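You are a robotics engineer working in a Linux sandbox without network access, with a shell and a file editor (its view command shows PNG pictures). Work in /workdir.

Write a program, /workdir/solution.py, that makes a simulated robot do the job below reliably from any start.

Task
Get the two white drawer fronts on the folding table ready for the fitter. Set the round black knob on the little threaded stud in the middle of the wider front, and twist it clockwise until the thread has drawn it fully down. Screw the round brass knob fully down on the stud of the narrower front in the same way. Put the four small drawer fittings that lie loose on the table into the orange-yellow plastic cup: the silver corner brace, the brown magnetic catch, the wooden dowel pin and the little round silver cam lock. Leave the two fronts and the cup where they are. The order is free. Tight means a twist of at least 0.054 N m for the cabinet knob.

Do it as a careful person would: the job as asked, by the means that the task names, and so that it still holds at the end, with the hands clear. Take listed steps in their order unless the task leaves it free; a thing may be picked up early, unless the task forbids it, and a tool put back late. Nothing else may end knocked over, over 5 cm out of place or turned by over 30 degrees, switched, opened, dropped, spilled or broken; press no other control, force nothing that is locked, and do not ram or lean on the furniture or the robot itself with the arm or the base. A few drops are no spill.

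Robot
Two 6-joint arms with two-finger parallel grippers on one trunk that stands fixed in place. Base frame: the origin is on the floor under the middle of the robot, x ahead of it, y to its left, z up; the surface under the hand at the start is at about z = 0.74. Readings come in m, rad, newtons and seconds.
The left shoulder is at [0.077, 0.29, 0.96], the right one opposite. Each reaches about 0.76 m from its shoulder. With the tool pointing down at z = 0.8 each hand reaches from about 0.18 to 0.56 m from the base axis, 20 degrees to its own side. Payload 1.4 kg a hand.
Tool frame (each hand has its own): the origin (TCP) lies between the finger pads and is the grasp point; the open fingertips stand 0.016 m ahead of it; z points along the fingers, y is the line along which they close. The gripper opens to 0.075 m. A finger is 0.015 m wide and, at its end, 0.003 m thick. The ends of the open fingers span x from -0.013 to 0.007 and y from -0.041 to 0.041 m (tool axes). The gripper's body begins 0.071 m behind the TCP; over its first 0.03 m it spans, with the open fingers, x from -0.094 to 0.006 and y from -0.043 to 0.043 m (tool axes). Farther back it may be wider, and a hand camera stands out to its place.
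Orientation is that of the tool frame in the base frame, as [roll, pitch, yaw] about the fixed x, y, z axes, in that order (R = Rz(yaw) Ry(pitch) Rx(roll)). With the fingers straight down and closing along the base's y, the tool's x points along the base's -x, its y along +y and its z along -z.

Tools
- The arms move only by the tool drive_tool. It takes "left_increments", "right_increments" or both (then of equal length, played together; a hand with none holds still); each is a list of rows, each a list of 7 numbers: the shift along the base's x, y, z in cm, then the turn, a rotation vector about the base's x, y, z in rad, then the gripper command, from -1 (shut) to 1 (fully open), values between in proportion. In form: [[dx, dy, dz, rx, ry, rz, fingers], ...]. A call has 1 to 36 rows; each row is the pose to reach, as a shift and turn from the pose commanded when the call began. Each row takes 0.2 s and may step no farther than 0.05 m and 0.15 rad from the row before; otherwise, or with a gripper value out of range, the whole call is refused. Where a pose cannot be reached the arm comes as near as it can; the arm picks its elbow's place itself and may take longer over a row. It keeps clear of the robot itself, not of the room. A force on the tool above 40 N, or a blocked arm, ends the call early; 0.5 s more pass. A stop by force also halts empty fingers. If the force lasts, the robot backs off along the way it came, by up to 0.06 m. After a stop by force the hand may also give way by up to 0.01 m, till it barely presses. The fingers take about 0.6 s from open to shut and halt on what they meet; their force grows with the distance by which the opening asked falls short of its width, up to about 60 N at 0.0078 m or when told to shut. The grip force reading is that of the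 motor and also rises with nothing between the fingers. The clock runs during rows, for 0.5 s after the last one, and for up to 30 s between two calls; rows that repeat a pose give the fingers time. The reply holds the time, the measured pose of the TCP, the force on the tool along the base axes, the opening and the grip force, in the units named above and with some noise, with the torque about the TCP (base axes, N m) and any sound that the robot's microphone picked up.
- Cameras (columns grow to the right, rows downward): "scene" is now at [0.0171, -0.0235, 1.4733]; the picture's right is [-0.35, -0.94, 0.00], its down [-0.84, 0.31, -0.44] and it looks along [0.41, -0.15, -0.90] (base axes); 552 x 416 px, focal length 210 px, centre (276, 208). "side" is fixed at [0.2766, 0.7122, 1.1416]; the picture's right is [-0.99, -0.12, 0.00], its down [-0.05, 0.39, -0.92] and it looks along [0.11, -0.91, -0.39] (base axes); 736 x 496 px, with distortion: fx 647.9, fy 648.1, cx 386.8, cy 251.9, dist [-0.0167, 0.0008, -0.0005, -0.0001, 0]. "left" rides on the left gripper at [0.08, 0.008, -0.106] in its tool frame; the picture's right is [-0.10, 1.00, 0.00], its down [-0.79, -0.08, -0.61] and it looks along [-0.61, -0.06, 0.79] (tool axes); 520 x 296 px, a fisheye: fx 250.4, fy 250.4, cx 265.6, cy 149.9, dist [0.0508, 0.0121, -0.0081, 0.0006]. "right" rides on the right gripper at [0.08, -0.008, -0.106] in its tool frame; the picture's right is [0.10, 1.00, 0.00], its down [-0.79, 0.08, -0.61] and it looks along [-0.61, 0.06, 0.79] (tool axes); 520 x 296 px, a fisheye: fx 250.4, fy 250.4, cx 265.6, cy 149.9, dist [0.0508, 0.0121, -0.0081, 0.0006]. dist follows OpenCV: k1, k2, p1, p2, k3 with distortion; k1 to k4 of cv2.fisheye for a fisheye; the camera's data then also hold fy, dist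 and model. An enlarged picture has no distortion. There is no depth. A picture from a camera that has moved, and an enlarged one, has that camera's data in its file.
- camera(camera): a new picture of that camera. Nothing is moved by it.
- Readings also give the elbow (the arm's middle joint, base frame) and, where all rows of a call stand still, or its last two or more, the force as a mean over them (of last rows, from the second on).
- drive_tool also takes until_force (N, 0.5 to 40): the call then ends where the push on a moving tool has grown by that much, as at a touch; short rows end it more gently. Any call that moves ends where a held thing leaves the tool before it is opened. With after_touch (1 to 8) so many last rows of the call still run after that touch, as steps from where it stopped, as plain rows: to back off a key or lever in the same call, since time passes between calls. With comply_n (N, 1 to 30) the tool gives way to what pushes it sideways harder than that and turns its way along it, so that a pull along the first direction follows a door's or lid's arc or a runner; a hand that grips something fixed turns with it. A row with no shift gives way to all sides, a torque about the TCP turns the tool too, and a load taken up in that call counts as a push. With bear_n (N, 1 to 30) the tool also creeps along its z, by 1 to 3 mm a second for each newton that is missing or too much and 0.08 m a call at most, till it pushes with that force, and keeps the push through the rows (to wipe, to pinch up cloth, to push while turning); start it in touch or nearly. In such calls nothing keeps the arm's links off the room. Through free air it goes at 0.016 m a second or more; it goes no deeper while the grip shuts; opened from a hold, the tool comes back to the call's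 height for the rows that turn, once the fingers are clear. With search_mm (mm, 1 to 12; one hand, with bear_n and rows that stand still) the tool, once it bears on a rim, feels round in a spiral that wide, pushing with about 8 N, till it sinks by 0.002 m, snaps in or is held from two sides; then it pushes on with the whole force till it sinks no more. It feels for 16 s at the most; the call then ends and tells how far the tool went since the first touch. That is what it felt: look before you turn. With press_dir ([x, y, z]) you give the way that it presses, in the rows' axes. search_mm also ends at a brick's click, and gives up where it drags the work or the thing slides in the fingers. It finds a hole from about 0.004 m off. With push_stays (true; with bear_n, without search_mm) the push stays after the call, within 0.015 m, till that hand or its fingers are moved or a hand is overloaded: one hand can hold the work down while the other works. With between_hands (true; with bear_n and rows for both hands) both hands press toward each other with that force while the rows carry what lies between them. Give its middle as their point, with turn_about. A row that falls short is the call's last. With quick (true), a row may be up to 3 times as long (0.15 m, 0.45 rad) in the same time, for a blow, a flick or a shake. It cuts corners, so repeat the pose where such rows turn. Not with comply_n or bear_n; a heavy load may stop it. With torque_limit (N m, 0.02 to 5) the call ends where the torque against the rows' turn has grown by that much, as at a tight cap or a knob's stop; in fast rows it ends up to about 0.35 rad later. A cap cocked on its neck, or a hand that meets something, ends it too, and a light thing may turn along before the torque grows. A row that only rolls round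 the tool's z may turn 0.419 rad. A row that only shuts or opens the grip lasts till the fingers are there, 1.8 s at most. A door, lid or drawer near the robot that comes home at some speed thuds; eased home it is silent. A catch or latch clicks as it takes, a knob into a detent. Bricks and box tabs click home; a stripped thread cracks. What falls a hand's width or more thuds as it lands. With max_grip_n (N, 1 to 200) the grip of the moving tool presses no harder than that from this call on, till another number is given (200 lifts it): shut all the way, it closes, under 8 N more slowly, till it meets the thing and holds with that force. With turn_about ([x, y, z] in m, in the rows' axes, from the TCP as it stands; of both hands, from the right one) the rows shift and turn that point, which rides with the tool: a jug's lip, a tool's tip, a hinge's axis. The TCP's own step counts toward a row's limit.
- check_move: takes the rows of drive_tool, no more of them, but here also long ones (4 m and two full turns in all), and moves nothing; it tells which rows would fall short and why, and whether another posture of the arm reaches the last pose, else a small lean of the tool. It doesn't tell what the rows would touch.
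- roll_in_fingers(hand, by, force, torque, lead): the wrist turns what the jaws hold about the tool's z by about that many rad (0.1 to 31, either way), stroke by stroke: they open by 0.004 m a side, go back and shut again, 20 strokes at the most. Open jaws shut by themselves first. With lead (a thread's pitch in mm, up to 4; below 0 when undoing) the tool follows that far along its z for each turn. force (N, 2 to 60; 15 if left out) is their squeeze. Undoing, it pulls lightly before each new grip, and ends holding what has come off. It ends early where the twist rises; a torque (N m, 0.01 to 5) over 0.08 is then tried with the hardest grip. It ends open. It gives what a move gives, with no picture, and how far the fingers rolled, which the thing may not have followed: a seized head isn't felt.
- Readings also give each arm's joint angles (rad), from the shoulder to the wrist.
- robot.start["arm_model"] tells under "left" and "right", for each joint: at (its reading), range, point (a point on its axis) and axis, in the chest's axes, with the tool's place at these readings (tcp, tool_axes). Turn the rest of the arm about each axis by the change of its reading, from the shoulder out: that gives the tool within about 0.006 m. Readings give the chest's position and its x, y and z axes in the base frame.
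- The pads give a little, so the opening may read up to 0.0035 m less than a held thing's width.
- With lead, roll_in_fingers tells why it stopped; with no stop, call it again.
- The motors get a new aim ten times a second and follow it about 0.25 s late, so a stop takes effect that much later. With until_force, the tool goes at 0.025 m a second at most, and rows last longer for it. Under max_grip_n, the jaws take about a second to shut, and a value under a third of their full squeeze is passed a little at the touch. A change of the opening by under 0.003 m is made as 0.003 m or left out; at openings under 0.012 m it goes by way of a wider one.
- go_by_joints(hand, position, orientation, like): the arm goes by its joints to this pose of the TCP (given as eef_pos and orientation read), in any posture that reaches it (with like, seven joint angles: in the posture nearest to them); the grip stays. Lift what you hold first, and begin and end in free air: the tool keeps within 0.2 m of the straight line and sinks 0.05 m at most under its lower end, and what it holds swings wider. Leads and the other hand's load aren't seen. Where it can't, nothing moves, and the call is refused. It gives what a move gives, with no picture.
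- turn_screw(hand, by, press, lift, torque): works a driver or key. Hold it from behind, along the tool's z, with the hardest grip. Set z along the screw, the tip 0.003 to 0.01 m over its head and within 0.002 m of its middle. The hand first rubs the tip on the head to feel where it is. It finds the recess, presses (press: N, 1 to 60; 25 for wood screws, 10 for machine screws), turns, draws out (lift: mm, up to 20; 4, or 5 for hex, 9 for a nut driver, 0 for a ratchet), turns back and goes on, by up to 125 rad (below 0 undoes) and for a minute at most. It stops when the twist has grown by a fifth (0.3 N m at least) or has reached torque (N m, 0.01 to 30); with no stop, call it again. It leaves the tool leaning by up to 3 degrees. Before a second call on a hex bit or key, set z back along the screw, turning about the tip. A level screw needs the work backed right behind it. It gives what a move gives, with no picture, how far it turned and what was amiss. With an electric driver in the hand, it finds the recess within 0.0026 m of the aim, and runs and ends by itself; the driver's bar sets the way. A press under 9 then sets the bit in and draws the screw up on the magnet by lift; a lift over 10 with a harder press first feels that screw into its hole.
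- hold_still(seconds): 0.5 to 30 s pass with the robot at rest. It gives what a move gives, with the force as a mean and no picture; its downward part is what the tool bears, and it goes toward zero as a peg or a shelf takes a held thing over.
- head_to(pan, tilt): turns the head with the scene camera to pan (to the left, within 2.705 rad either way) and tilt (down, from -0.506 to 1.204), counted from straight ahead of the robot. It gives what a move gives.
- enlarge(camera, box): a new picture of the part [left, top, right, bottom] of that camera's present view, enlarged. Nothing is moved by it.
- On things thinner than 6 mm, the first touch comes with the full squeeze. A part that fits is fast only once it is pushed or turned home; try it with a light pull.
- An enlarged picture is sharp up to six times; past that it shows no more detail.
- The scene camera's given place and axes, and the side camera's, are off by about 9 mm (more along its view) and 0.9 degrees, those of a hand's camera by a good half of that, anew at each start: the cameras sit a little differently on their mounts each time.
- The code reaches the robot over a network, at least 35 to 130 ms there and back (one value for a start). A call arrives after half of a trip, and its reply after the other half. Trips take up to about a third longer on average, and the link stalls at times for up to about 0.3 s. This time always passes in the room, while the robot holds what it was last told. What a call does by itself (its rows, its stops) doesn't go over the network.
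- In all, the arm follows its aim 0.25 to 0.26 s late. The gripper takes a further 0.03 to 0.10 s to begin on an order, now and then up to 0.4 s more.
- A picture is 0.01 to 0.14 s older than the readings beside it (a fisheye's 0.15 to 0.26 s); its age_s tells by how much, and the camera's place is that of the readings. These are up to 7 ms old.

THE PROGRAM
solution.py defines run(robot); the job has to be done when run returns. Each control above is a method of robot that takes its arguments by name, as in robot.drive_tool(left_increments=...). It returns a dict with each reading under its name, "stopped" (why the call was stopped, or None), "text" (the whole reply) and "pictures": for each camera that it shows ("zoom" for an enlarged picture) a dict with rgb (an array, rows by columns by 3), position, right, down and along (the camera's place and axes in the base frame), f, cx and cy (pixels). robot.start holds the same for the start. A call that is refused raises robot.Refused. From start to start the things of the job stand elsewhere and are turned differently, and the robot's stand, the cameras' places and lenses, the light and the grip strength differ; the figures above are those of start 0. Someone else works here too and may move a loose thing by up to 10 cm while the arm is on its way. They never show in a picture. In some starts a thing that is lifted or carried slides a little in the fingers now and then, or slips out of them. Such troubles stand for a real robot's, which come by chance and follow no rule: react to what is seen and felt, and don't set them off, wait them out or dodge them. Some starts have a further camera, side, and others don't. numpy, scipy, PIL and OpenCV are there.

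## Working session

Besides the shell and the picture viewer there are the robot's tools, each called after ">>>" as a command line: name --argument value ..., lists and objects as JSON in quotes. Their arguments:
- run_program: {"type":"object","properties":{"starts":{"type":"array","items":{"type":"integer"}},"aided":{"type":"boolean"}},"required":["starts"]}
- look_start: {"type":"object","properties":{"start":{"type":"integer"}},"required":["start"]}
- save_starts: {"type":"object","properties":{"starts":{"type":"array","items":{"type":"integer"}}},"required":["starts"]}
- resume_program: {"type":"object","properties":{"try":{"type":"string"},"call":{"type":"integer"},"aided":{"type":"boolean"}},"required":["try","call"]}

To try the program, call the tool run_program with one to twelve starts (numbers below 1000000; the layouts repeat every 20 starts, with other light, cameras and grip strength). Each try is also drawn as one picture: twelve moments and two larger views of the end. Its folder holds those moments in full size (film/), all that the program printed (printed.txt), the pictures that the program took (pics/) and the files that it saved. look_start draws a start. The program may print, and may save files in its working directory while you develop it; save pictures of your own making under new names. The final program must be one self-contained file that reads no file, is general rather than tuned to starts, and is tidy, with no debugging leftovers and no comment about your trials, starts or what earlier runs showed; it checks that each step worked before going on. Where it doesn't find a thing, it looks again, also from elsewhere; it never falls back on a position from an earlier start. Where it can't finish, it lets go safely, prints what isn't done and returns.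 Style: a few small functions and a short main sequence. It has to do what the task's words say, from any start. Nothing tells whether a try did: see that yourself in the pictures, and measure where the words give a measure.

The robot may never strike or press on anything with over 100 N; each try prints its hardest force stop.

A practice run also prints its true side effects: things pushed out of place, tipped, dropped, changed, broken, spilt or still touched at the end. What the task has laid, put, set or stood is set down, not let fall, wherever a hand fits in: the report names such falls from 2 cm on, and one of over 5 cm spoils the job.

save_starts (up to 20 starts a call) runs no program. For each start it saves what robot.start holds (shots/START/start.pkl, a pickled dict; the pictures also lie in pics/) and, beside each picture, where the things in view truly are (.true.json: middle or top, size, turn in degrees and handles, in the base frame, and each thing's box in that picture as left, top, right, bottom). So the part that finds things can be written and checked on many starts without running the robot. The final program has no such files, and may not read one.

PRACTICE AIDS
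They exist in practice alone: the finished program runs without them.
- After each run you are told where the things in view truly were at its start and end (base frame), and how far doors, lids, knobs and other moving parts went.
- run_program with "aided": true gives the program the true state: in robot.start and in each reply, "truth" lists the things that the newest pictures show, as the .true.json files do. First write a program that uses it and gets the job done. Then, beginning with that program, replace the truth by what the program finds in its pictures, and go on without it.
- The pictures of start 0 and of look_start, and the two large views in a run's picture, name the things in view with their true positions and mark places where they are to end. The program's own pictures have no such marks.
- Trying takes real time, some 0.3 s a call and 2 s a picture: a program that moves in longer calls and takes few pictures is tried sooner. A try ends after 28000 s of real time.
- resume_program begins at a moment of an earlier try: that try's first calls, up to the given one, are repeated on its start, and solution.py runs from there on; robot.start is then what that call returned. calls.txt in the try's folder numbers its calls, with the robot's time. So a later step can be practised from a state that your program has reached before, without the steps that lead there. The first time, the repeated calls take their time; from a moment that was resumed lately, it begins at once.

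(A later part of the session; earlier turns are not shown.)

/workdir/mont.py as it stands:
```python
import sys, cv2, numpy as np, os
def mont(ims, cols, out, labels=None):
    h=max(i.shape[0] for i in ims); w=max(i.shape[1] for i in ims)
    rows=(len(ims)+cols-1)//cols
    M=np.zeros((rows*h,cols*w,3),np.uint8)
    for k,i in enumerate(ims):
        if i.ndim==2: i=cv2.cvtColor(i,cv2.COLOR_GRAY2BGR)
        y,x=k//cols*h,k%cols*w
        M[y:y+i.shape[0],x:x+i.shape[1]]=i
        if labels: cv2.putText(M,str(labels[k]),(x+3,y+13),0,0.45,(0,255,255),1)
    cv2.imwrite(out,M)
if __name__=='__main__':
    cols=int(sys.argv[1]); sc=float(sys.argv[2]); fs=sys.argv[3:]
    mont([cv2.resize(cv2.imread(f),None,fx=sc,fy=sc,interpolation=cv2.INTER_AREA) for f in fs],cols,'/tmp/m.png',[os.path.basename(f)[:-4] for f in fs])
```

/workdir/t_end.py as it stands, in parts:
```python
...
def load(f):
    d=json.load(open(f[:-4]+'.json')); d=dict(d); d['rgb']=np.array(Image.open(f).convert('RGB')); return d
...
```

View /tmp/m2.png

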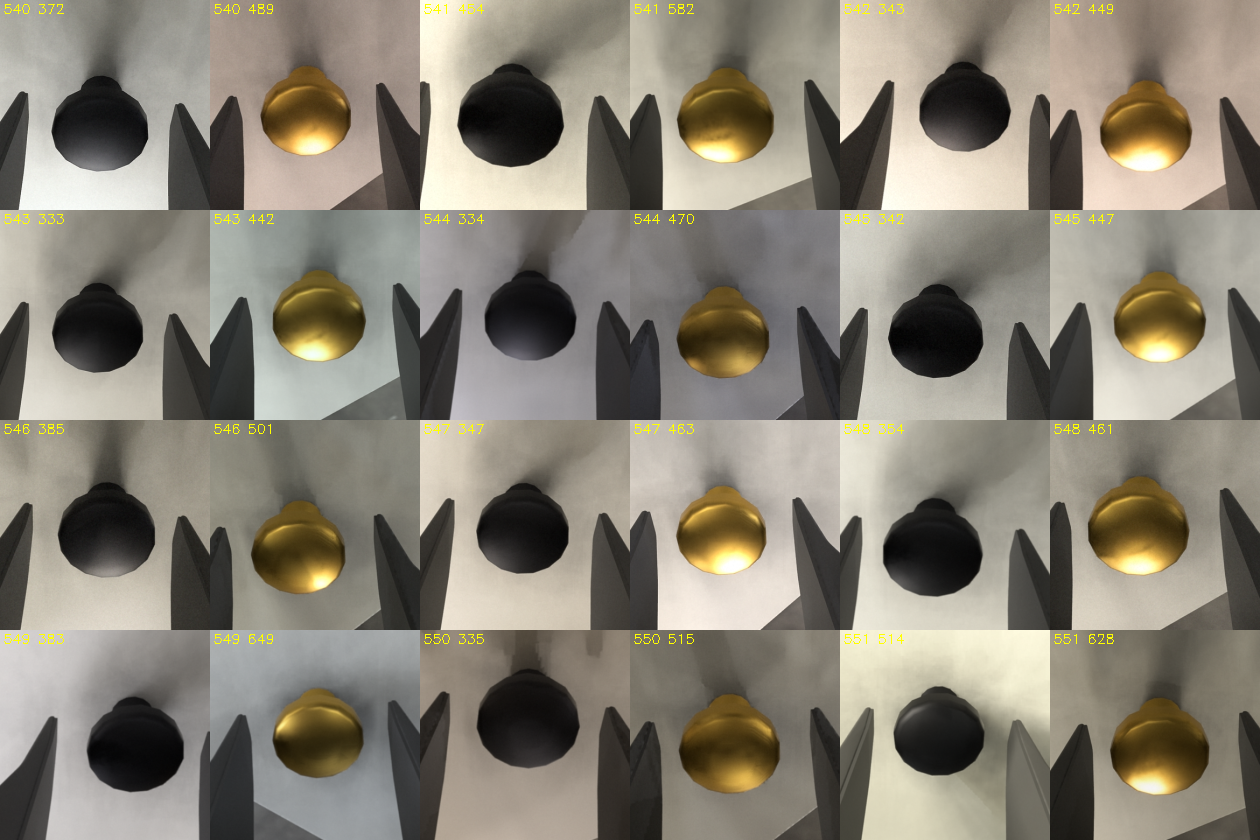

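View /tmp/m1.png

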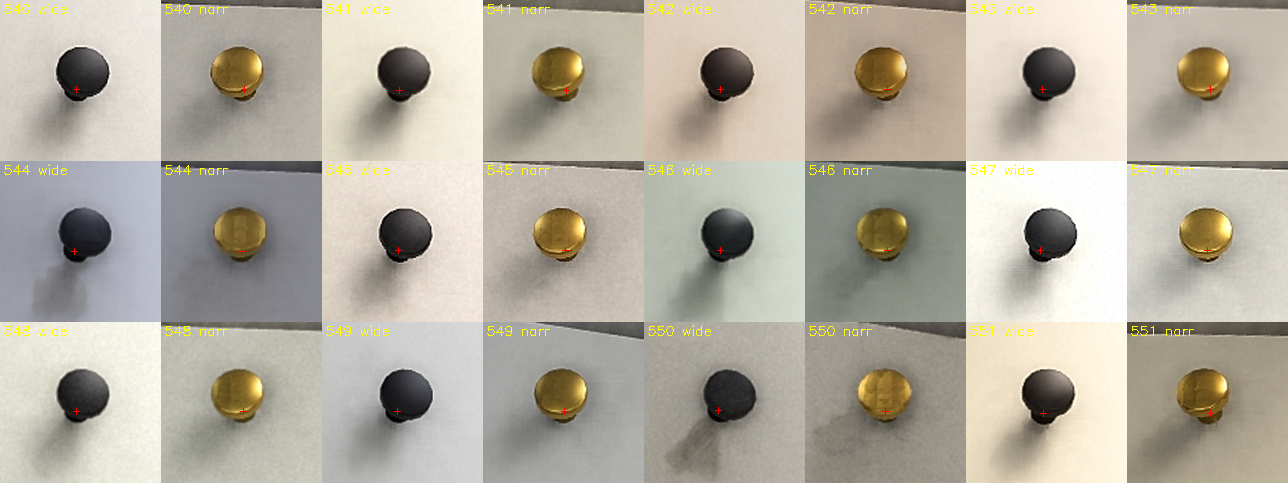

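>>> run_program --starts '[552,553,554,555,556,557,558,559,571,572,576,579]'

```text
start 552: the program ran to its end; ended at 1069 s after 553 calls; force stops 1, the hardest at 40 N; side effects: none; picture: runs/045_start552/film.png
truly, at the start (base frame, m): deep drawer front middle [0.51, -0.11, 0.749], turned 90.0 degrees; small drawer front middle [0.5, 0.19, 0.749], turned 90.0 degrees; corner brace middle [0.64, -0.15, 0.746], turned 0.0 degrees; parts cup middle [0.66, 0.04, 0.77], turned 0.0 degrees; magnetic catch middle [0.64, -0.08, 0.746], turned 0.0 degrees; dowel pin middle [0.63, 0.16, 0.745], turned 0.0 degrees; cam lock middle [0.63, 0.23, 0.746], turned 0.0 degrees; cabinet knob middle [0.37, -0.05, 0.754], turned 0.0 degrees; cabinet knob middle [0.37, 0.13, 0.754], turned 0.0 degrees
truly, at the end (base frame, m): deep drawer front middle [0.503, -0.106, 0.749], turned 87.0 degrees; small drawer front middle [0.502, 0.203, 0.749], turned 86.0 degrees; corner brace middle [0.668, 0.05, 0.766], turned 37.0 degrees; parts cup middle [0.66, 0.04, 0.77], turned 0.0 degrees; magnetic catch middle [0.669, 0.048, 0.752], turned -22.0 degrees; dowel pin middle [0.668, 0.03, 0.748], turned -14.0 degrees; cam lock middle [0.672, 0.03, 0.759], turned -14.0 degrees; cabinet knob middle [0.502, 0.203, 0.774], turned 115.0 degrees
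truly, parts that move: middle nail slides from 0 (shut) to 26 (open) mm: 0 at the start, 0 to 0 on the way, 0 at the end; heat pump remote power button slides from 0 (shut) to 3 (open) mm: -0 at the start, -0 to -0 on the way, -0 at the end; heat pump remote warmer button slides from 0 (shut) to 3 (open) mm: -0 at the start, -0 to -0 on the way, -0 at the end; left nail slides from 0 (shut) to 26 (open) mm: 0 at the start, 0 to 0 on the way, 0 at the end
cam lock: the cam lock is not where it was
black knob: the hand does not get to its place
Done.

start 553: the program ran to its end; ended at 899 s after 505 calls; force stops 0; side effects: dowel pin was let fall 3 cm into its place; picture: runs/045_start553/film.png
truly, at the start (base frame, m): deep drawer front middle [0.46, -0.21, 0.749], turned 90.0 degrees; small drawer front middle [0.45, 0.09, 0.749], turned 90.0 degrees; corner brace middle [0.59, -0.25, 0.746], turned 0.0 degrees; parts cup middle [0.61, -0.06, 0.77], turned 0.0 degrees; magnetic catch middle [0.59, -0.18, 0.746], turned 0.0 degrees; dowel pin middle [0.58, 0.06, 0.745], turned 0.0 degrees; cam lock middle [0.58, 0.13, 0.746], turned 0.0 degrees; cabinet knob middle [0.32, 0.03, 0.754], turned 0.0 degrees; cabinet knob middle [0.32, -0.15, 0.754], turned 0.0 degrees
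truly, at the end (base frame, m): deep drawer front middle [0.46, -0.209, 0.749], turned 88.0 degrees; small drawer front middle [0.452, 0.093, 0.749], turned 86.0 degrees; corner brace middle [0.628, -0.058, 0.762], turned 30.0 degrees; parts cup middle [0.611, -0.061, 0.77], turned 0.0 degrees; magnetic catch middle [0.608, -0.057, 0.75], turned 35.0 degrees; dowel pin middle [0.637, -0.052, 0.749], turned -72.0 degrees; cam lock middle [0.593, -0.046, 0.752], turned -72.0 degrees; cabinet knob middle [0.46, -0.209, 0.774], turned 31.0 degrees
truly, parts that move: heat pump remote power button slides from 0 (shut) to 3 (open) mm: -0 at the start, -0 to -0 on the way, -0 at the end; heat pump remote warmer button slides from 0 (shut) to 3 (open) mm: -0 at the start, -0 to -0 on the way, -0 at the end; left nail slides from 0 (shut) to 26 (open) mm: 0 at the start, 0 to 0 on the way, 0 at the end
Done.

start 554: the program ran to its end; ended at 835 s after 424 calls; force stops 0; side effects: cam lock was let fall 3 cm into its place; picture: runs/045_start554/film.png
truly, at the start (base frame, m): deep drawer front middle [0.46, -0.26, 0.749], turned 90.0 degrees; small drawer front middle [0.45, 0.04, 0.749], turned 90.0 degrees; corner brace middle [0.59, -0.3, 0.746], turned 0.0 degrees; parts cup middle [0.61, -0.11, 0.77], turned 0.0 degrees; magnetic catch middle [0.59, -0.23, 0.746], turned 0.0 degrees; dowel pin middle [0.58, 0.01, 0.745], turned 0.0 degrees; cam lock middle [0.58, 0.08, 0.746], turned 0.0 degrees; cabinet knob middle [0.32, -0.02, 0.754], turned 0.0 degrees; cabinet knob middle [0.32, -0.2, 0.754], turned 0.0 degrees
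truly, at the end (base frame, m): deep drawer front middle [0.459, -0.258, 0.749], turned 88.0 degrees; small drawer front middle [0.451, 0.044, 0.749], turned 87.0 degrees; corner brace middle [0.626, -0.101, 0.762], turned 8.0 degrees; parts cup middle [0.611, -0.109, 0.77], turned 0.0 degrees; magnetic catch middle [0.611, -0.088, 0.75], turned 3.0 degrees; dowel pin middle [0.61, -0.11, 0.749], turned 7.0 degrees; cam lock middle [0.616, -0.121, 0.75], turned -7.0 degrees; cabinet knob middle [0.459, -0.258, 0.774], turned 86.0 degrees
truly, parts that move: left nail slides from 0 (shut) to 26 (open) mm: 0 at the start, 0 to 0 on the way, 0 at the end; middle nail slides from 0 (shut) to 26 (open) mm: 0 at the start, 0 to 0 on the way, 0 at the end; heat pump remote power button slides from 0 (shut) to 3 (open) mm: -0 at the start, -0 to -0 on the way, -0 at the end; right nail slides from 0 (shut) to 26 (open) mm: 0 at the start, 0 to 0 on the way, 0 at the end; heat pump remote warmer button slides from 0 (shut) to 3 (open) mm: -0 at the start, -0 to -0 on the way, -0 at the end; heat pump remote cooler button slides from 0 (shut) to 3 (open) mm: -0 at the start, -0 to -0 on the way, -0 at the end
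Done.

start 555: the program ran to its end; ended at 904 s after 455 calls; force stops 0; side effects: dowel pin was let fall 2 cm into its place; picture: runs/045_start555/film.png
truly, at the start (base frame, m): deep drawer front middle [0.46, -0.16, 0.749], turned 90.0 degrees; small drawer front middle [0.45, 0.14, 0.749], turned 90.0 degrees; corner brace middle [0.59, -0.2, 0.746], turned 0.0 degrees; parts cup middle [0.61, -0.01, 0.77], turned 0.0 degrees; magnetic catch middle [0.59, -0.13, 0.746], turned 0.0 degrees; dowel pin middle [0.58, 0.11, 0.745], turned 0.0 degrees; cam lock middle [0.58, 0.18, 0.746], turned 0.0 degrees; cabinet knob middle [0.32, 0.08, 0.754], turned 0.0 degrees; cabinet knob middle [0.32, -0.1, 0.754], turned 0.0 degrees
truly, at the end (base frame, m): deep drawer front middle [0.458, -0.16, 0.749], turned 88.0 degrees; small drawer front middle [0.451, 0.14, 0.749], turned 86.0 degrees; corner brace middle [0.623, -0.011, 0.756], turned -11.0 degrees; parts cup middle [0.61, -0.01, 0.77], turned 0.0 degrees; magnetic catch middle [0.611, 0.008, 0.752], turned 1.0 degrees; dowel pin middle [0.619, -0.025, 0.749], turned -19.0 degrees; cam lock middle [0.63, -0.032, 0.76], turned -6.0 degrees; cabinet knob middle [0.458, -0.16, 0.774], turned 82.0 degrees; cabinet knob middle [0.451, 0.14, 0.774], turned 117.0 degrees; sash brush middle [0.541, -0.7, 0.748], turned 0.0 degrees
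truly, parts that move: left nail slides from 0 (shut) to 26 (open) mm: 0 at the start, 0 to 0 on the way, 0 at the end; middle nail slides from 0 (shut) to 26 (open) mm: 0 at the start, 0 to 0 on the way, 0 at the end; heat pump remote power button slides from 0 (shut) to 3 (open) mm: -0 at the start, -0 to -0 on the way, -0 at the end; right nail slides from 0 (shut) to 26 (open) mm: 0 at the start, 0 to 0 on the way, 0 at the end; heat pump remote warmer button slides from 0 (shut) to 3 (open) mm: -0 at the start, -0 to -0 on the way, -0 at the end
dowel: the dowel is not where it was
Done.

start 556: the program ran to its end; ended at 840 s after 412 calls; force stops 0; side effects: none; picture: runs/045_start556/film.png
truly, at the start (base frame, m): deep drawer front middle [0.36, -0.26, 0.749], turned 90.0 degrees; small drawer front middle [0.35, 0.04, 0.749], turned 90.0 degrees; corner brace middle [0.49, -0.3, 0.746], turned 0.0 degrees; parts cup middle [0.51, -0.11, 0.77], turned 0.0 degrees; magnetic catch middle [0.49, -0.23, 0.746], turned 0.0 degrees; dowel pin middle [0.48, 0.01, 0.745], turned 0.0 degrees; cam lock middle [0.48, 0.08, 0.746], turned 0.0 degrees; cabinet knob middle [0.22, -0.02, 0.754], turned 0.0 degrees; cabinet knob middle [0.22, -0.2, 0.754], turned 0.0 degrees
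truly, at the end (base frame, m): deep drawer front middle [0.36, -0.258, 0.749], turned 87.0 degrees; small drawer front middle [0.351, 0.044, 0.749], turned 84.0 degrees; corner brace middle [0.525, -0.104, 0.75], turned 9.0 degrees; parts cup middle [0.51, -0.11, 0.77], turned 0.0 degrees; magnetic catch middle [0.507, -0.089, 0.75], turned 8.0 degrees; dowel pin middle [0.49, -0.117, 0.749], turned -53.0 degrees; cam lock middle [0.519, -0.123, 0.75], turned -21.0 degrees; cabinet knob middle [0.36, -0.258, 0.774], turned 59.0 degrees; claw hammer middle [0.57, -0.516, 0.754], turned 12.0 degrees; sash brush middle [0.441, -0.8, 0.748], turned 0.0 degrees
truly, parts that move: heat pump remote power button slides from 0 (shut) to 3 (open) mm: -0 at the start, -0 to -0 on the way, -0 at the end; heat pump remote warmer button slides from 0 (shut) to 3 (open) mm: -0 at the start, -0 to -0 on the way, -0 at the end
Done.

start 557: the program ran to its end; ended at 1115 s after 553 calls; force stops 0; side effects: none; picture: runs/045_start557/film.png
truly, at the start (base frame, m): deep drawer front middle [0.46, -0.21, 0.749], turned 90.0 degrees; small drawer front middle [0.45, 0.09, 0.749], turned 90.0 degrees; corner brace middle [0.59, -0.25, 0.746], turned 0.0 degrees; parts cup middle [0.61, -0.06, 0.77], turned 0.0 degrees; magnetic catch middle [0.59, -0.18, 0.746], turned 0.0 degrees; dowel pin middle [0.58, 0.06, 0.745], turned 0.0 degrees; cam lock middle [0.58, 0.13, 0.746], turned 0.0 degrees; cabinet knob middle [0.32, 0.03, 0.754], turned 0.0 degrees; cabinet knob middle [0.32, -0.15, 0.754], turned 0.0 degrees
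truly, at the end (base frame, m): deep drawer front middle [0.459, -0.209, 0.749], turned 89.0 degrees; small drawer front middle [0.446, 0.094, 0.749], turned 88.0 degrees; corner brace middle [0.629, -0.059, 0.763], turned 45.0 degrees; parts cup middle [0.611, -0.062, 0.77], turned 0.0 degrees; magnetic catch middle [0.616, -0.061, 0.75], turned 33.0 degrees; dowel pin middle [0.629, -0.077, 0.77], turned -50.0 degrees; cam lock middle [0.629, -0.074, 0.75], turned -13.0 degrees; cabinet knob middle [0.459, -0.209, 0.774], turned 84.0 degrees
truly, parts that move: heat pump remote power button slides from 0 (shut) to 3 (open) mm: -0 at the start, -0 to -0 on the way, -0 at the end; heat pump remote warmer button slides from 0 (shut) to 3 (open) mm: -0 at the start, -0 to -0 on the way, -0 at the end; heat pump remote cooler button slides from 0 (shut) to 3 (open) mm: -0 at the start, -0 to -0 on the way, -0 at the end; left nail slides from 0 (shut) to 26 (open) mm: 0 at the start, 0 to 0 on the way, 0 at the end
dowel: the dowel is not where it was
dowel: it is not in the fingers
dowel: it is not in the fingers
Done.

start 558: the program ran to its end; ended at 830 s after 422 calls; force stops 0; side effects: none; picture: runs/045_start558/film.png
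truly, at the start (base frame, m): deep drawer front middle [0.41, -0.16, 0.749], turned 90.0 degrees; small drawer front middle [0.4, 0.14, 0.749], turned 90.0 degrees; corner brace middle [0.54, -0.2, 0.746], turned 0.0 degrees; parts cup middle [0.56, -0.01, 0.77], turned 0.0 degrees; magnetic catch middle [0.54, -0.13, 0.746], turned 0.0 degrees; dowel pin middle [0.53, 0.11, 0.745], turned 0.0 degrees; cam lock middle [0.53, 0.18, 0.746], turned 0.0 degrees; cabinet knob middle [0.27, 0.08, 0.754], turned 0.0 degrees; cabinet knob middle [0.27, -0.1, 0.754], turned 0.0 degrees
truly, at the end (base frame, m): deep drawer front middle [0.411, -0.157, 0.749], turned 87.0 degrees; small drawer front middle [0.405, 0.141, 0.749], turned 85.0 degrees; corner brace middle [0.572, 0.008, 0.766], turned 1.0 degrees; parts cup middle [0.56, -0.01, 0.77], turned 0.0 degrees; magnetic catch middle [0.556, 0.004, 0.752], turned 24.0 degrees; dowel pin middle [0.572, -0.022, 0.749], turned -30.0 degrees; cam lock middle [0.58, -0.03, 0.76], turned -18.0 degrees; cabinet knob middle [0.411, -0.157, 0.774], turned 79.0 degrees; cabinet knob middle [0.405, 0.141, 0.774], turned 118.0 degrees; sash brush middle [0.491, -0.7, 0.748], turned 0.0 degrees
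truly, parts that move: heat pump remote power button slides from 0 (shut) to 3 (open) mm: -0 at the start, -0 to -0 on the way, -0 at the end; heat pump remote warmer button slides from 0 (shut) to 3 (open) mm: -0 at the start, -0 to -0 on the way, -0 at the end; heat pump remote cooler button slides from 0 (shut) to 3 (open) mm: -0 at the start, -0 to -0 on the way, -0 at the end; left nail slides from 0 (shut) to 26 (open) mm: 0 at the start, 0 to 0 on the way, 0 at the end
Done.

start 559: the program ran to its end; ended at 1140 s after 587 calls; force stops 0; side effects: none; picture: runs/045_start559/film.png
truly, at the start (base frame, m): deep drawer front middle [0.36, -0.26, 0.749], turned 90.0 degrees; small drawer front middle [0.35, 0.04, 0.749], turned 90.0 degrees; corner brace middle [0.49, -0.3, 0.746], turned 0.0 degrees; parts cup middle [0.51, -0.11, 0.77], turned 0.0 degrees; magnetic catch middle [0.49, -0.23, 0.746], turned 0.0 degrees; dowel pin middle [0.48, 0.01, 0.745], turned 0.0 degrees; cam lock middle [0.48, 0.08, 0.746], turned 0.0 degrees; cabinet knob middle [0.22, -0.02, 0.754], turned 0.0 degrees; cabinet knob middle [0.22, -0.2, 0.754], turned 0.0 degrees
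truly, at the end (base frame, m): deep drawer front middle [0.36, -0.258, 0.749], turned 88.0 degrees; small drawer front middle [0.354, 0.042, 0.749], turned 87.0 degrees; corner brace middle [0.52, -0.102, 0.759], turned 6.0 degrees; parts cup middle [0.511, -0.11, 0.77], turned 0.0 degrees; magnetic catch middle [0.498, -0.092, 0.752], turned 26.0 degrees; dowel pin middle [0.519, -0.117, 0.749], turned -21.0 degrees; cam lock middle [0.529, -0.133, 0.751], turned -31.0 degrees; cabinet knob middle [0.36, -0.258, 0.774], turned 59.0 degrees; claw hammer middle [0.57, -0.516, 0.754], turned 12.0 degrees
truly, parts that move: heat pump remote warmer button slides from 0 (shut) to 3 (open) mm: -0 at the start, -0 to -0 on the way, -0 at the end; heat pump remote cooler button slides from 0 (shut) to 3 (open) mm: -0 at the start, -0 to -0 on the way, -0 at the end
brass knob: stopped in row 8 (left hand): the held thing left the tool; the commanded pose is now the measured one
brass knob: stopped in row 6 (right hand): the held thing left the tool; the commanded pose is now the measured one
Done.

start 571: the program ran to its end; ended at 1005 s after 569 calls; force stops 0; side effects: corner brace was let fall 4 cm into its place; picture: runs/045_start571/film.png
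truly, at the start (base frame, m): deep drawer front middle [0.51, -0.11, 0.749], turned 90.0 degrees; small drawer front middle [0.5, 0.19, 0.749], turned 90.0 degrees; corner brace middle [0.64, -0.15, 0.746], turned 0.0 degrees; parts cup middle [0.66, 0.04, 0.77], turned 0.0 degrees; magnetic catch middle [0.64, -0.08, 0.746], turned 0.0 degrees; dowel pin middle [0.63, 0.16, 0.745], turned 0.0 degrees; cam lock middle [0.63, 0.23, 0.746], turned 0.0 degrees; cabinet knob middle [0.37, -0.05, 0.754], turned 0.0 degrees; cabinet knob middle [0.37, 0.13, 0.754], turned 0.0 degrees
truly, at the end (base frame, m): deep drawer front middle [0.505, -0.11, 0.749], turned 86.0 degrees; small drawer front middle [0.502, 0.199, 0.749], turned 87.0 degrees; corner brace middle [0.674, 0.031, 0.75], turned 13.0 degrees; parts cup middle [0.66, 0.04, 0.77], turned 0.0 degrees; magnetic catch middle [0.651, 0.043, 0.75], turned 21.0 degrees; dowel pin middle [0.664, 0.013, 0.749], turned 7.0 degrees; cam lock middle [0.683, 0.057, 0.75], turned 121.0 degrees; cabinet knob middle [0.502, 0.199, 0.774], turned 115.0 degrees
truly, parts that move: heat pump remote power button slides from 0 (shut) to 3 (open) mm: -0 at the start, -0 to -0 on the way, -0 at the end; heat pump remote warmer button slides from 0 (shut) to 3 (open) mm: -0 at the start, -0 to -0 on the way, -0 at the end; heat pump remote cooler button slides from 0 (shut) to 3 (open) mm: -0 at the start, -0 to -0 on the way, -0 at the end
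Done.

start 572: the program ran to its end; ended at 826 s after 431 calls; force stops 0; side effects: corner brace was let fall 3 cm into its place; picture: runs/045_start572/film.png
truly, at the start (base frame, m): deep drawer front middle [0.51, -0.11, 0.749], turned 90.0 degrees; small drawer front middle [0.5, 0.19, 0.749], turned 90.0 degrees; corner brace middle [0.64, -0.15, 0.746], turned 0.0 degrees; parts cup middle [0.66, 0.04, 0.77], turned 0.0 degrees; magnetic catch middle [0.64, -0.08, 0.746], turned 0.0 degrees; dowel pin middle [0.63, 0.16, 0.745], turned 0.0 degrees; cam lock middle [0.63, 0.23, 0.746], turned 0.0 degrees; cabinet knob middle [0.37, 0.13, 0.754], turned 0.0 degrees; cabinet knob middle [0.37, -0.05, 0.754], turned 0.0 degrees
truly, at the end (base frame, m): deep drawer front middle [0.506, -0.111, 0.749], turned 87.0 degrees; small drawer front middle [0.491, 0.195, 0.749], turned 87.0 degrees; corner brace middle [0.67, 0.045, 0.754], turned 0.0 degrees; parts cup middle [0.66, 0.04, 0.77], turned 0.0 degrees; magnetic catch middle [0.648, 0.06, 0.752], turned 26.0 degrees; dowel pin middle [0.667, 0.028, 0.749], turned 7.0 degrees; cam lock middle [0.651, 0.011, 0.751], turned -178.0 degrees; cabinet knob middle [0.491, 0.195, 0.774], turned 115.0 degrees
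truly, parts that move: heat pump remote power button slides from 0 (shut) to 3 (open) mm: -0 at the start, -0 to -0 on the way, -0 at the end; heat pump remote warmer button slides from 0 (shut) to 3 (open) mm: -0 at the start, -0 to -0 on the way, -0 at the end; heat pump remote cooler button slides from 0 (shut) to 3 (open) mm: -0 at the start, -0 to -0 on the way, -0 at the end
Done.

start 576: the program ran to its end; ended at 799 s after 406 calls; force stops 0; side effects: none; picture: runs/045_start576/film.png
truly, at the start (base frame, m): deep drawer front middle [0.36, -0.26, 0.749], turned 90.0 degrees; small drawer front middle [0.35, 0.04, 0.749], turned 90.0 degrees; corner brace middle [0.49, -0.3, 0.746], turned 0.0 degrees; parts cup middle [0.51, -0.11, 0.77], turned 0.0 degrees; magnetic catch middle [0.49, -0.23, 0.746], turned 0.0 degrees; dowel pin middle [0.48, 0.01, 0.745], turned 0.0 degrees; cam lock middle [0.48, 0.08, 0.746], turned 0.0 degrees; cabinet knob middle [0.22, -0.02, 0.754], turned 0.0 degrees; cabinet knob middle [0.22, -0.2, 0.754], turned 0.0 degrees
truly, at the end (base frame, m): deep drawer front middle [0.36, -0.256, 0.749], turned 87.0 degrees; small drawer front middle [0.359, 0.046, 0.749], turned 87.0 degrees; corner brace middle [0.519, -0.106, 0.759], turned -4.0 degrees; parts cup middle [0.51, -0.11, 0.77], turned 0.0 degrees; magnetic catch middle [0.501, -0.092, 0.752], turned 25.0 degrees; dowel pin middle [0.521, -0.12, 0.749], turned -18.0 degrees; cam lock middle [0.522, -0.132, 0.751], turned -28.0 degrees; cabinet knob middle [0.36, -0.256, 0.774], turned 59.0 degrees; claw hammer middle [0.57, -0.516, 0.754], turned 12.0 degrees; sash brush middle [0.441, -0.8, 0.748], turned 0.0 degrees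; oak tread sample middle [0.6, 0.28, 0.75], turned 3.0 degrees
truly, parts that move: heat pump remote power button slides from 0 (shut) to 3 (open) mm: -0 at the start, -0 to -0 on the way, -0 at the end; heat pump remote warmer button slides from 0 (shut) to 3 (open) mm: -0 at the start, -0 to -0 on the way, -0 at the end; heat pump remote cooler button slides from 0 (shut) to 3 (open) mm: -0 at the start, -0 to -0 on the way, -0 at the end
Done.

start 579: the program ran to its end; ended at 1341 s after 559 calls; force stops 0; side effects: front knob0 tipped; front knob0 on the floor; picture: runs/045_start579/film.png
truly, at the start (base frame, m): deep drawer front middle [0.36, -0.26, 0.749], turned 90.0 degrees; small drawer front middle [0.35, 0.04, 0.749], turned 90.0 degrees; corner brace middle [0.49, -0.3, 0.746], turned 0.0 degrees; parts cup middle [0.51, -0.11, 0.77], turned 0.0 degrees; magnetic catch middle [0.49, -0.23, 0.746], turned 0.0 degrees; dowel pin middle [0.48, 0.01, 0.745], turned 0.0 degrees; cam lock middle [0.48, 0.08, 0.746], turned 0.0 degrees; cabinet knob middle [0.22, -0.02, 0.754], turned 0.0 degrees; cabinet knob middle [0.22, -0.2, 0.754], turned 0.0 degrees
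truly, at the end (base frame, m): deep drawer front middle [0.362, -0.256, 0.749], turned 89.0 degrees; small drawer front middle [0.35, 0.04, 0.749], turned 90.0 degrees; corner brace middle [0.51, -0.094, 0.766], turned 24.0 degrees; parts cup middle [0.511, -0.111, 0.77], turned 0.0 degrees; magnetic catch middle [0.505, -0.099, 0.752], turned 43.0 degrees; dowel pin middle [0.523, -0.123, 0.749], turned -41.0 degrees; cam lock middle [0.519, -0.117, 0.76], turned -14.0 degrees; cabinet knob middle [0.362, -0.256, 0.774], turned 61.0 degrees; claw hammer middle [0.57, -0.516, 0.754], turned 12.0 degrees; sash brush middle [0.441, -0.8, 0.748], turned 0.0 degrees
brass knob: stopped in row 7 (left hand): the held thing left the tool; the commanded pose is now the measured one
brass knob: there is no clear way to it
Not done: brass knob.
```

View /workdir/runs/045_start579/film.png

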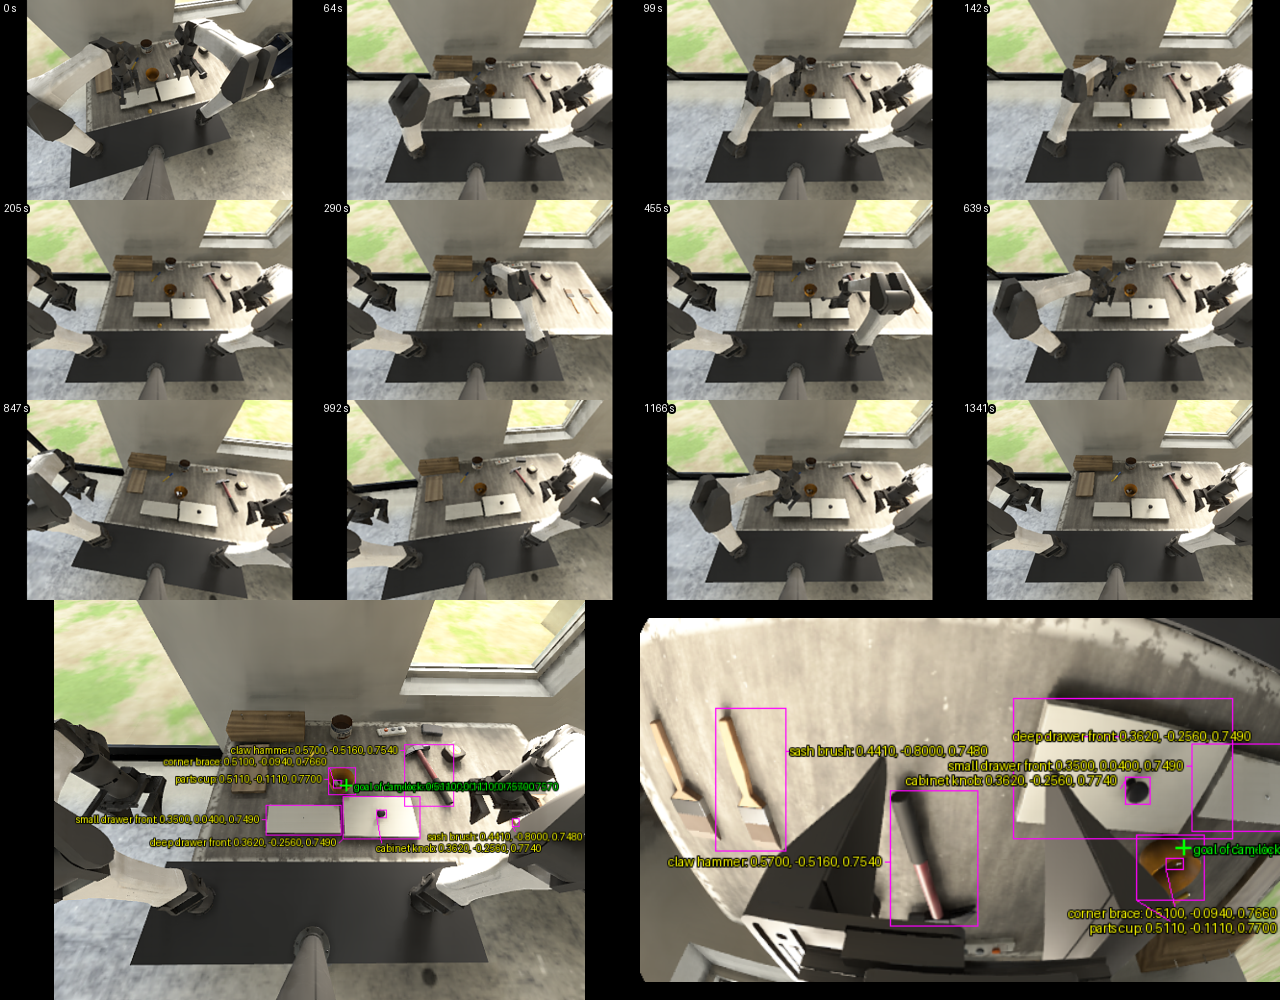

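```bash
cd /workdir; grep -n -i "stop\|left the" runs/045_start579/calls.txt runs/045_start552/calls.txt | cut -c1-260; grep head_to runs/045_start579/calls.txt | tr '\n' ';'; echo; grep head_to runs/045_start552/calls.txt | tr '\n' ';'; echo; ls runs/045_start579/pics | tail -3
```

```text
3 8.2 s head_to;318 597.0 s head_to;394 795.4 s head_to;406 849.9 s head_to;482 1042.5 s head_to;520 1188.2 s head_to;
3 8.7 s head_to;83 164.8 s head_to;357 677.4 s head_to;546 1045.0 s head_to;
609_zoom.png
613_zoom.json
613_zoom.png
```

```bash
cd /workdir && sed -n 296,330p runs/045_start579/calls.txt | tr '\n' ';'; echo; python3 - <<'EOF'
import glob,json,cv2,numpy as np
from mont import mont
r='runs/045_start579'
fs=sorted(glob.glob(f'{r}/pics/*_zoom.png'), key=lambda f:int(f.split('/')[-1].split('_')[0]))
js=[json.load(open(f[:-4]+'.json')) for f in fs]
print(js[0].keys())
idx=[i for i,j in enumerate(js) if j['position'][2]>1.3]
print([fs[i].split('/')[-1][:3] for i in idx])
i0=idx[5]
ims=[cv2.resize(cv2.imread(f),(400,300)) for f in fs[i0-4:i0+5]]
mont(ims,3,'/tmp/m.png',[f.split('/')[-1][:3] for f in fs[i0-4:i0+5]])
EOF
```

```text
296 558.7 s hold_still;297 558.8 s enlarge;298 560.6 s drive_tool;299 561.6 s hold_still;300 561.7 s enlarge;301 563.2 s drive_tool;302 565.4 s drive_tool;303 567.6 s drive_tool;304 569.8 s drive_tool;305 571.9 s drive_tool;306 574.1 s drive_tool;307 576.3 s drive_tool;308 577.4 s hold_still;309 577.4 s enlarge;310 578.7 s drive_tool;311 580.9 s drive_tool;312 583.0 s drive_tool;313 585.6 s drive_tool;314 588.0 s drive_tool;315 589.4 s drive_tool;316 594.5 s drive_tool;317 595.9 s drive_tool;318 597.0 s head_to;319 597.0 s enlarge;320 603.3 s enlarge;321 603.4 s enlarge;322 603.5 s enlarge;323 603.5 s enlarge;324 634.9 s drive_tool;325 639.3 s drive_tool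;326 640.4 s hold_still;327 640.5 s enlarge;328 642.9 s drive_tool;329 644.0 s hold_still;330 644.0 s enlarge;
dict_keys(['position', 'right', 'down', 'along', 'f', 'cx', 'cy', 'age_s'])
['005', '006', '008', '009', '010', '361', '362', '364', '365', '366', '442', '443', '445', '446', '447', '456', '457', '458', '459', '460', '535', '536', '538', '539', '540', '576', '577', '578', '579', '580']
```

View /tmp/m.png

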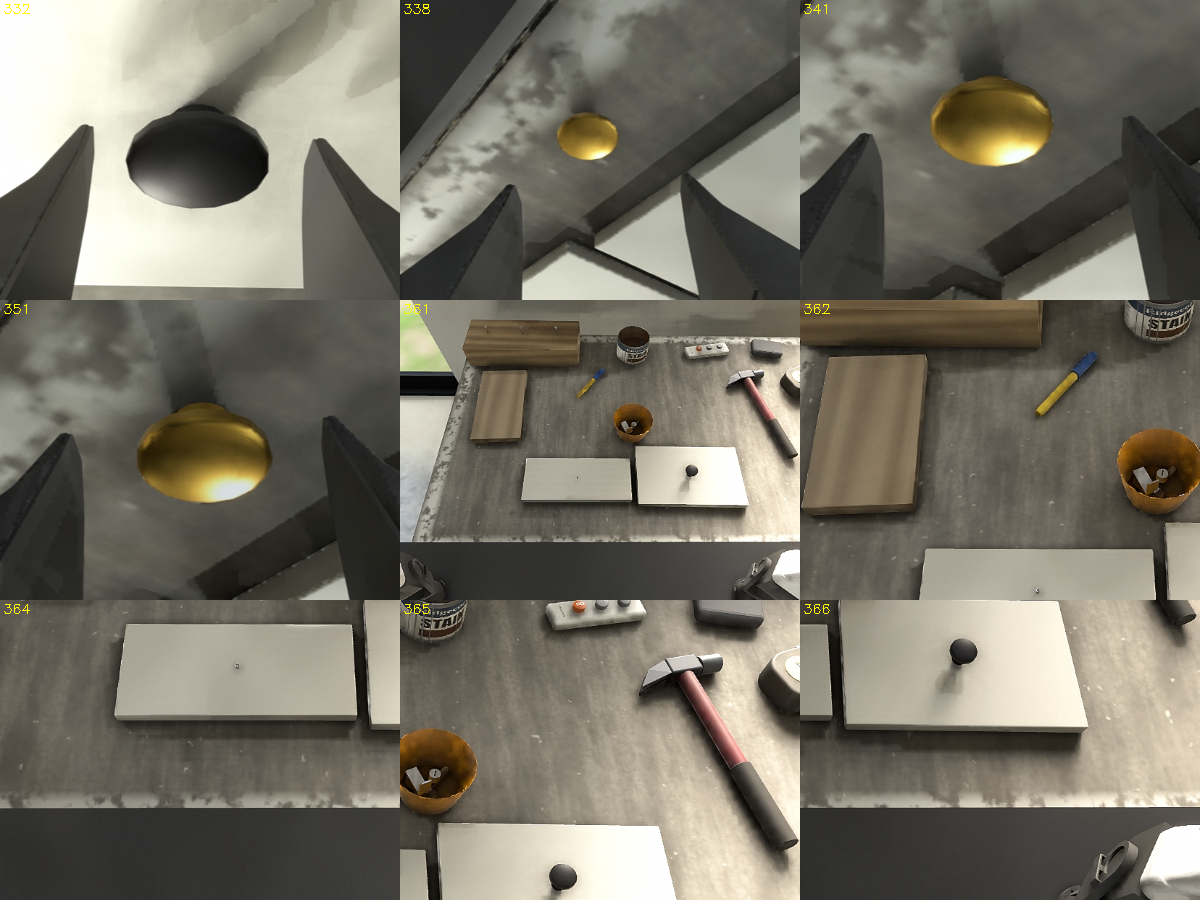

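```bash
cd /workdir && for f in runs/0*/printed.txt; do n=$(grep -c "knob.*\(left the tool\|not in the fingers\)" $f); [ $n -gt 0 ] && echo -n "$(dirname $f | cut -d/ -f2):$n:$(tail -1 $f | cut -c1-22) "; done; echo; echo; for f in runs/0*/dev.txt; do grep -H -B3 -A12 "STOP.*left the tool" $f | grep "STOP\|gripped\|found b.* knob" | awk -F'[-:]' -v f=$f 'NR==1{print "## " f} {print}' | sed 's#runs/[^ ]*dev.txt.##' | cut -c1-125; done | head -90; cat src/dev_roll.py | head -30
```

```text
012_start79:1:Not done: black knob. 016_start81:1:Not done: black knob. 016_start91:1:Not done: cam lock. 016_start93:1:Not done: cam lock, br 016_start96:1:Not done: black knob,  017_start106:2:Done. 019_start153:3:Done. 019_start159:1:Done. 021_start199:1:Done. 024_start174:1:<run_path>.Trouble: ou 024_start178:2:ok brass knob 0.3 026_start239:1:Done. 026_start279:1:Done. 028_start430:2:Done. 035_start451:1:Done. 038_start503:1:Done. 039_start518:2:Done. 044_start541:1:Done. 044_start550:1:Done. 045_start559:2:Done. 045_start579:1:Not done: brass knob. 

## runs/005_start0/dev.txt
   # 31 drive_tool STOP stopped in row 22 (right hand): the held thing left the tool; the commanded pose is now the measured 
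## runs/012_start72/dev.txt
  gripped # 199 t 334.0 tcp [ 630.1 -158.3  757.9] z [29.1  0.6] j6 0.276 F [-0.4 -0.2  1.3] T [0.   0.06 0.03] w 0.0155 21.8
   # 200 drive_tool STOP stopped in row 7 (right hand): the held thing left the tool; the commanded pose is now the measured 
  found black knob [(0.81, 382.0, -54.0, 740.0, 0.0), (0.26, 299.0, -277.0, 740.0, 0.0), (0.25, 298.0, 290.0, 740.0, 0.0)]
  found brass knob [(0.81, 381.0, 126.0, 740.0, 0.0)]
## runs/012_start79/dev.txt
  gripped # 234 t 402.1 tcp [ 212.4 -210.8  768.3] z [-0.1 -0. ] j6 -0.644 F [-0.8 -0.1  2.1] T [ 0.02 -0.04  0.02] w 0.0307 
   # 235 drive_tool STOP stopped in row 5 (right hand): the held thing left the tool; the commanded pose is now the measured 
  found black knob [(0.29, 245.0, -234.0, 740.0, 0.0), (0.29, 245.0, -234.0, 740.0, 0.0), (0.18, 271.0, 145.0, 740.0, 0.0)]
  found brass knob [(0.81, 216.0, -31.0, 740.0, 0.0), (0.23, 636.0, 29.0, 740.0, 0.0), (0.23, 635.0, 30.0, 740.0, 0.0)]
## runs/013_start10/dev.txt
  gripped # 78 t 135.0 tcp [271.3  33.5 764.4] z [-0.3  0.4] j6 0.028 F [ 0.  -1.5  1.3] T [ 0.03  0.05 -0.02] w 0.0306 21.6
   # 79 drive_tool STOP stopped in row 6 (left hand): the held thing left the tool; the commanded pose is now the measured on
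  gripped # 163 t 268.1 tcp [ 268.  -141.9  766.1] z [-0.5 -0.1] j6 -0.009 F [1.5 1.  0.6] T [-0.08  0.   -0.01] w 0.0306 21.
   # 164 drive_tool STOP stopped in row 5 (right hand): the held thing left the tool; the commanded pose is now the measured 
## runs/013_start2/dev.txt
  gripped # 186 t 309.7 tcp [282.6 -94.6 767.1] z [-0.3  0.2] j6 -0.009 F [-2.6 -2.   1.3] T [ 0.05 -0.04  0.02] w 0.0308 22.
   # 187 drive_tool STOP stopped in row 6 (right hand): the held thing left the tool; the commanded pose is now the measured 
## runs/016_start81/dev.txt
  gripped # 527 t 1092.4 tcp [299.6 123.8 761. ] z [-28.   -0.2] j6 0.443 F [ 1.8 -0.9  2.1] T [ 0.1  -0.33 -0.02] w 0.031 22
   # 528 drive_tool STOP stopped in row 8 (left hand): the held thing left the tool; the commanded pose is now the measured o
  found black knob [(0.31, 225, 277, 740, 247, 't102'), (0.31, 246, -320, 740, 86, 't68'), (0.31, 634, 37, 740, 285, 't68'), 
  found brass knob [(0.7, 321, 319, 740, 320, 't68', '*'), (0.68, 321, 319, 740, 0, 't180'), (0.66, 316, 313, 740, 0), (0.45,
## runs/016_start91/dev.txt
  gripped # 777 t 1368.0 tcp [489.7 297.5 778. ] z [  0.6 -17.4] j6 1.367 F [-2.9 -1.4  3.5] T [ 0.05  0.05 -0.04] w 0.0307 2
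   # 778 drive_tool STOP stopped in row 6 (left hand): the held thing left the tool; the commanded pose is now the measured o
  found black knob [(0.9, 515, -114, 759, 0, '*'), (0.89, 515, -114, 759, 0), (0.29, 406, -222, 740, 0), (0.29, 406, -222, 74
  found brass knob [(0.62, 478, 388, 740, 16, 't68', '*'), (0.43, 475, 386, 740, 48, 't102'), (0.38, 474, 386, 740, 0), (0.37
## runs/016_start96/dev.txt
  gripped # 448 t 935.7 tcp [223.4  -9.8 768.7] z [-0.3  0.3] j6 -0.309 F [-2.2  2.6  0.8] T [-0.05 -0.03  0.05] w 0.0306 21.
   # 449 drive_tool STOP stopped in row 6 (left hand): the held thing left the tool; the commanded pose is now the measured o
  found black knob [(0.35, 284, -11, 740, 88, 't68'), (0.31, 708, -451, 740, 256, 't68'), (0.31, 722, 256, 740, 278, 't68'), 
  found brass knob [(0.86, 266, -2, 740, 0, '*'), (0.85, 266, -2, 740, 0), (0.77, 272, -3, 740, 0, 't180'), (0.76, 272, -3, 7
## runs/017_start106/dev.txt
  gripped # 328 t 548.8 tcp [276.3  83.1 769. ] z [-0.1  0.1] j6 0.028 F [-2.   1.3  2.8] T [-0.02 -0.05  0.01] w 0.0303 24.6
   # 330 drive_tool STOP stopped in row 23 (left hand): the held thing left the tool; the commanded pose is now the measured 
  found black knob [(0.9, 422, -149, 759, 0, '*'), (0.33, 390, -130, 759, 0), (0.32, 391, -129, 759, 0), (0.31, 391, -130, 75
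  found brass knob [(0.69, 494, 123, 740, 286, 't68', '*'), (0.69, 492, 123, 740, 289, 't68'), (0.69, 494, 123, 740, 285, 't6
   # 441 drive_tool STOP stopped in row 8 (left hand): the held thing left the tool; the commanded pose is now the measured o
  found black knob [(0.91, 422, -148, 759, 0, '*'), (0.33, 390, -129, 759, 0), (0.33, 390, -129, 759, 0), (0.33, 390, -129, 7
  found brass knob [(0.5, 431, 145, 759, 90, 't68', '*'), (0.32, 590, -5, 740, 243, 't68'), (0.32, 425, 140, 759, 0), (0.32, 
## runs/019_start153/dev.txt
  gripped # 329 t 611.6 tcp [305.5  26.8 768.8] z [-0.5  0.4] j6 -0.035 F [-1.2  1.3  0.6] T [ 0.01 -0.11  0.03] w 0.0306 22.
   # 330 drive_tool STOP stopped in row 6 (left hand): the held thing left the tool; the commanded pose is now the measured o
  found black knob [(0.91, 445, -212, 759, 0, '*'), (0.29, 184, 197, 740, 0), (0.27, 225, -166, 740, 0), (0.23, 213, -5, 740,
  found brass knob [(0.76, 349, 50, 740, 0, '*'), (0.76, 349, 50, 740, 0), (0.71, 357, 51, 740, 0, 't180'), (0.7, 356, 52, 74
  gripped # 437 t 819.0 tcp [414.3 158.7 786.9] z [-0.2 -0.1] j6 -0.016 F [ 1.2 -1.3  1.5] T [0.06 0.   0.02] w 0.0306 23.1
   # 439 drive_tool STOP stopped in row 13 (left hand): the held thing left the tool; the commanded pose is now the measured 
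  found black knob [(0.91, 445, -215, 759, 0, '*'), (0.27, 182, 200, 740, 0), (0.23, 217, -62, 740, 0), (0.22, 212, -1, 740, 
  found brass knob [(0.73, 444, 45, 759, 0, 't180', '*'), (0.71, 436, 44, 759, 0), (0.71, 436, 44, 759, 0), (0.71, 445, 45, 7
## runs/024_start178/dev.txt
  gripped # 77 t 175.8 tcp [448.4 -64.7 780. ] z [  1.6 -11.6] j6 -0.922 F [1.9 1.3 2. ] T [-0.03  0.07 -0.01] w 0.03 21.9
   # 80 drive_tool STOP stopped in row 6 (right hand): the held thing left the tool; the commanded pose is now the measured o
  found black knob [(0.59, 444, -65, 759, 153, 't68', '*'), (0.57, 444, -65, 759, 154, 't68'), (0.41, 439, -65, 759, 142, 't1
  found brass knob [(0.82, 270, 62, 740, 0, '*'), (0.21, 690, 128, 740, 0), (0.21, 689, 126, 740, 0)]
  gripped # 479 t 929.4 tcp [ 405.6 -123.4  776.9] z [27.2 -5.5] j6 0.75 F [-1.1 -0.1  3.9] T [-0.02  0.09  0.03] w 0.0294 21
   # 482 drive_tool STOP stopped in row 6 (right hand): the held thing left the tool; the commanded pose is now the measured 
  found black knob [(0.88, 364, -147, 759, 0, '*'), (0.84, 371, -150, 759, 0, 't180'), (0.82, 371, -150, 759, 0, 't180'), (0.
  found brass knob [(0.71, 376, 45, 759, 325, 't68', '*'), (0.47, 368, 37, 759, 0), (0.47, 376, 36, 759, 0, 't180'), (0.46, 3
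## runs/026_start239/dev.txt
  gripped # 273 t 447.2 tcp [226.  -16.7 768.6] z [-0.4  0.3] j6 0.026 F [-1.8  2.8  2. ] T [-0.02 -0.05  0.  ] w 0.0304 22.9
   # 274 drive_tool STOP stopped in row 6 (left hand): the held thing left the tool; the commanded pose is now the measured o
  found black knob [(0.91, 373, -253, 759, 0, '*'), (0.28, 210, -268, 740, 0), (0.26, 483, -216, 740, 0), (0.25, 474, 95, 740
  found brass knob [(0.82, 251, 54, 740, 0, '*'), (0.74, 256, 55, 740, 0, 't180'), (0.39, 262, 55, 740, 275, 't68'), (0.37, 2
## runs/026_start279/dev.txt
  gripped # 331 t 555.2 tcp [316.2 -34.8 790.6] z [0.  0.2] j6 0.021 F [-2.2  1.8  2.8] T [-0.07 -0.09  0.01] w 0.0307 24.3
   # 332 drive_tool STOP stopped in row 6 (left hand): the held thing left the tool; the commanded pose is now the measured o
  found black knob [(0.91, 348, -265, 759, 0, '*'), (0.9, 348, -265, 759, 0), (0.29, 95, -379, 740, 0), (0.26, 461, 82, 740, 
  found brass knob [(0.56, 290, -49, 759, 296, 't102', '*'), (0.32, 288, -49, 759, 55, 't68'), (0.31, 672, -6, 740, 144, 't68
## runs/031_start430/dev.txt
  gripped # 112 t 1052.6 tcp [ 461.6 -302.8  778. ] z [  1.6 -17. ] j6 -1.436 F [0.7 0.4 1.6] T [0.02 0.06 0.01] w 0.0307 21.
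   # 113 drive_tool STOP stopped in row 6 (right hand): the held thing left the tool; the commanded pose is now the measured 
## runs/034_start214/dev.txt
  gripped # 249 t 465.9 tcp [ 577.2 -314.5  764.1] z [28.8 22.7] j6 -0.129 F [-2.2  1.5  1.6] T [ 0.    0.03 -0.04] w 0.0155 
   # 253 drive_tool STOP stopped in row 7 (right hand): the held thing left the tool; the commanded pose is now the measured 
  found black knob [(0.82, 322, -204, 740, 0, '*'), (0.29, 529, -553, 740, 0), (0.28, 238, 197, 740, 0), (0.27, 226, -36, 740
  found brass knob [(0.82, 322, -24, 740, 0, '*')]
## runs/035_start451/dev.txt
  gripped # 268 t 481.3 tcp [372.9 -51.5 766.5] z [-0.6 -0.2] j6 0.052 F [-3.7 -3.4  1.1] T [ 0.01 -0.04  0.01] w 0.0306 21.9
   # 269 drive_tool STOP stopped in row 6 (right hand): the held thing left the tool; the commanded pose is now the measured 
  found black knob [(0.87, 344, -11, 740, 0, '*'), (0.86, 344, -11, 740, 0), (0.74, 351, -11, 740, 0, 't180'), (0.74, 351, -1
  found brass knob [(0.78, 374, 130, 740, 0, '*')]


_fg=fitting_grasps
def fitting_grasps(arm,part):
    for c,g in _fg(arm,part):
        lean=np.arccos(-g.axes[2,2]); sk=np.arcsin(min(abs(g.axes[:,1]@turn(part.yaw*UP)[:,0]),1))
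        yield c+10*(not g.slanted)+10*(abs(g.axes[2,1])<0.3)+10*(g.opening-g.width>0.02)+10*(lean<0.65)+3*(not part.round and not 0.15<sk<0.35),g
_close=close_on
def close_on(g):
    try: _close(g)
    finally: g.arm.look(); tell(g.arm.robot,g.tcp,'  closed w %.4f'%g.arm.read('width'))
Job.at_hand_=Job.at_hand
Job.at_hand=lambda s:[n for n in s.at_hand_() if n in FITTINGS]
_init=Job.__init__
def _new(s,r): _init(s,r); s.to_do=list(FITTINGS)
Job.__init__=_new
```

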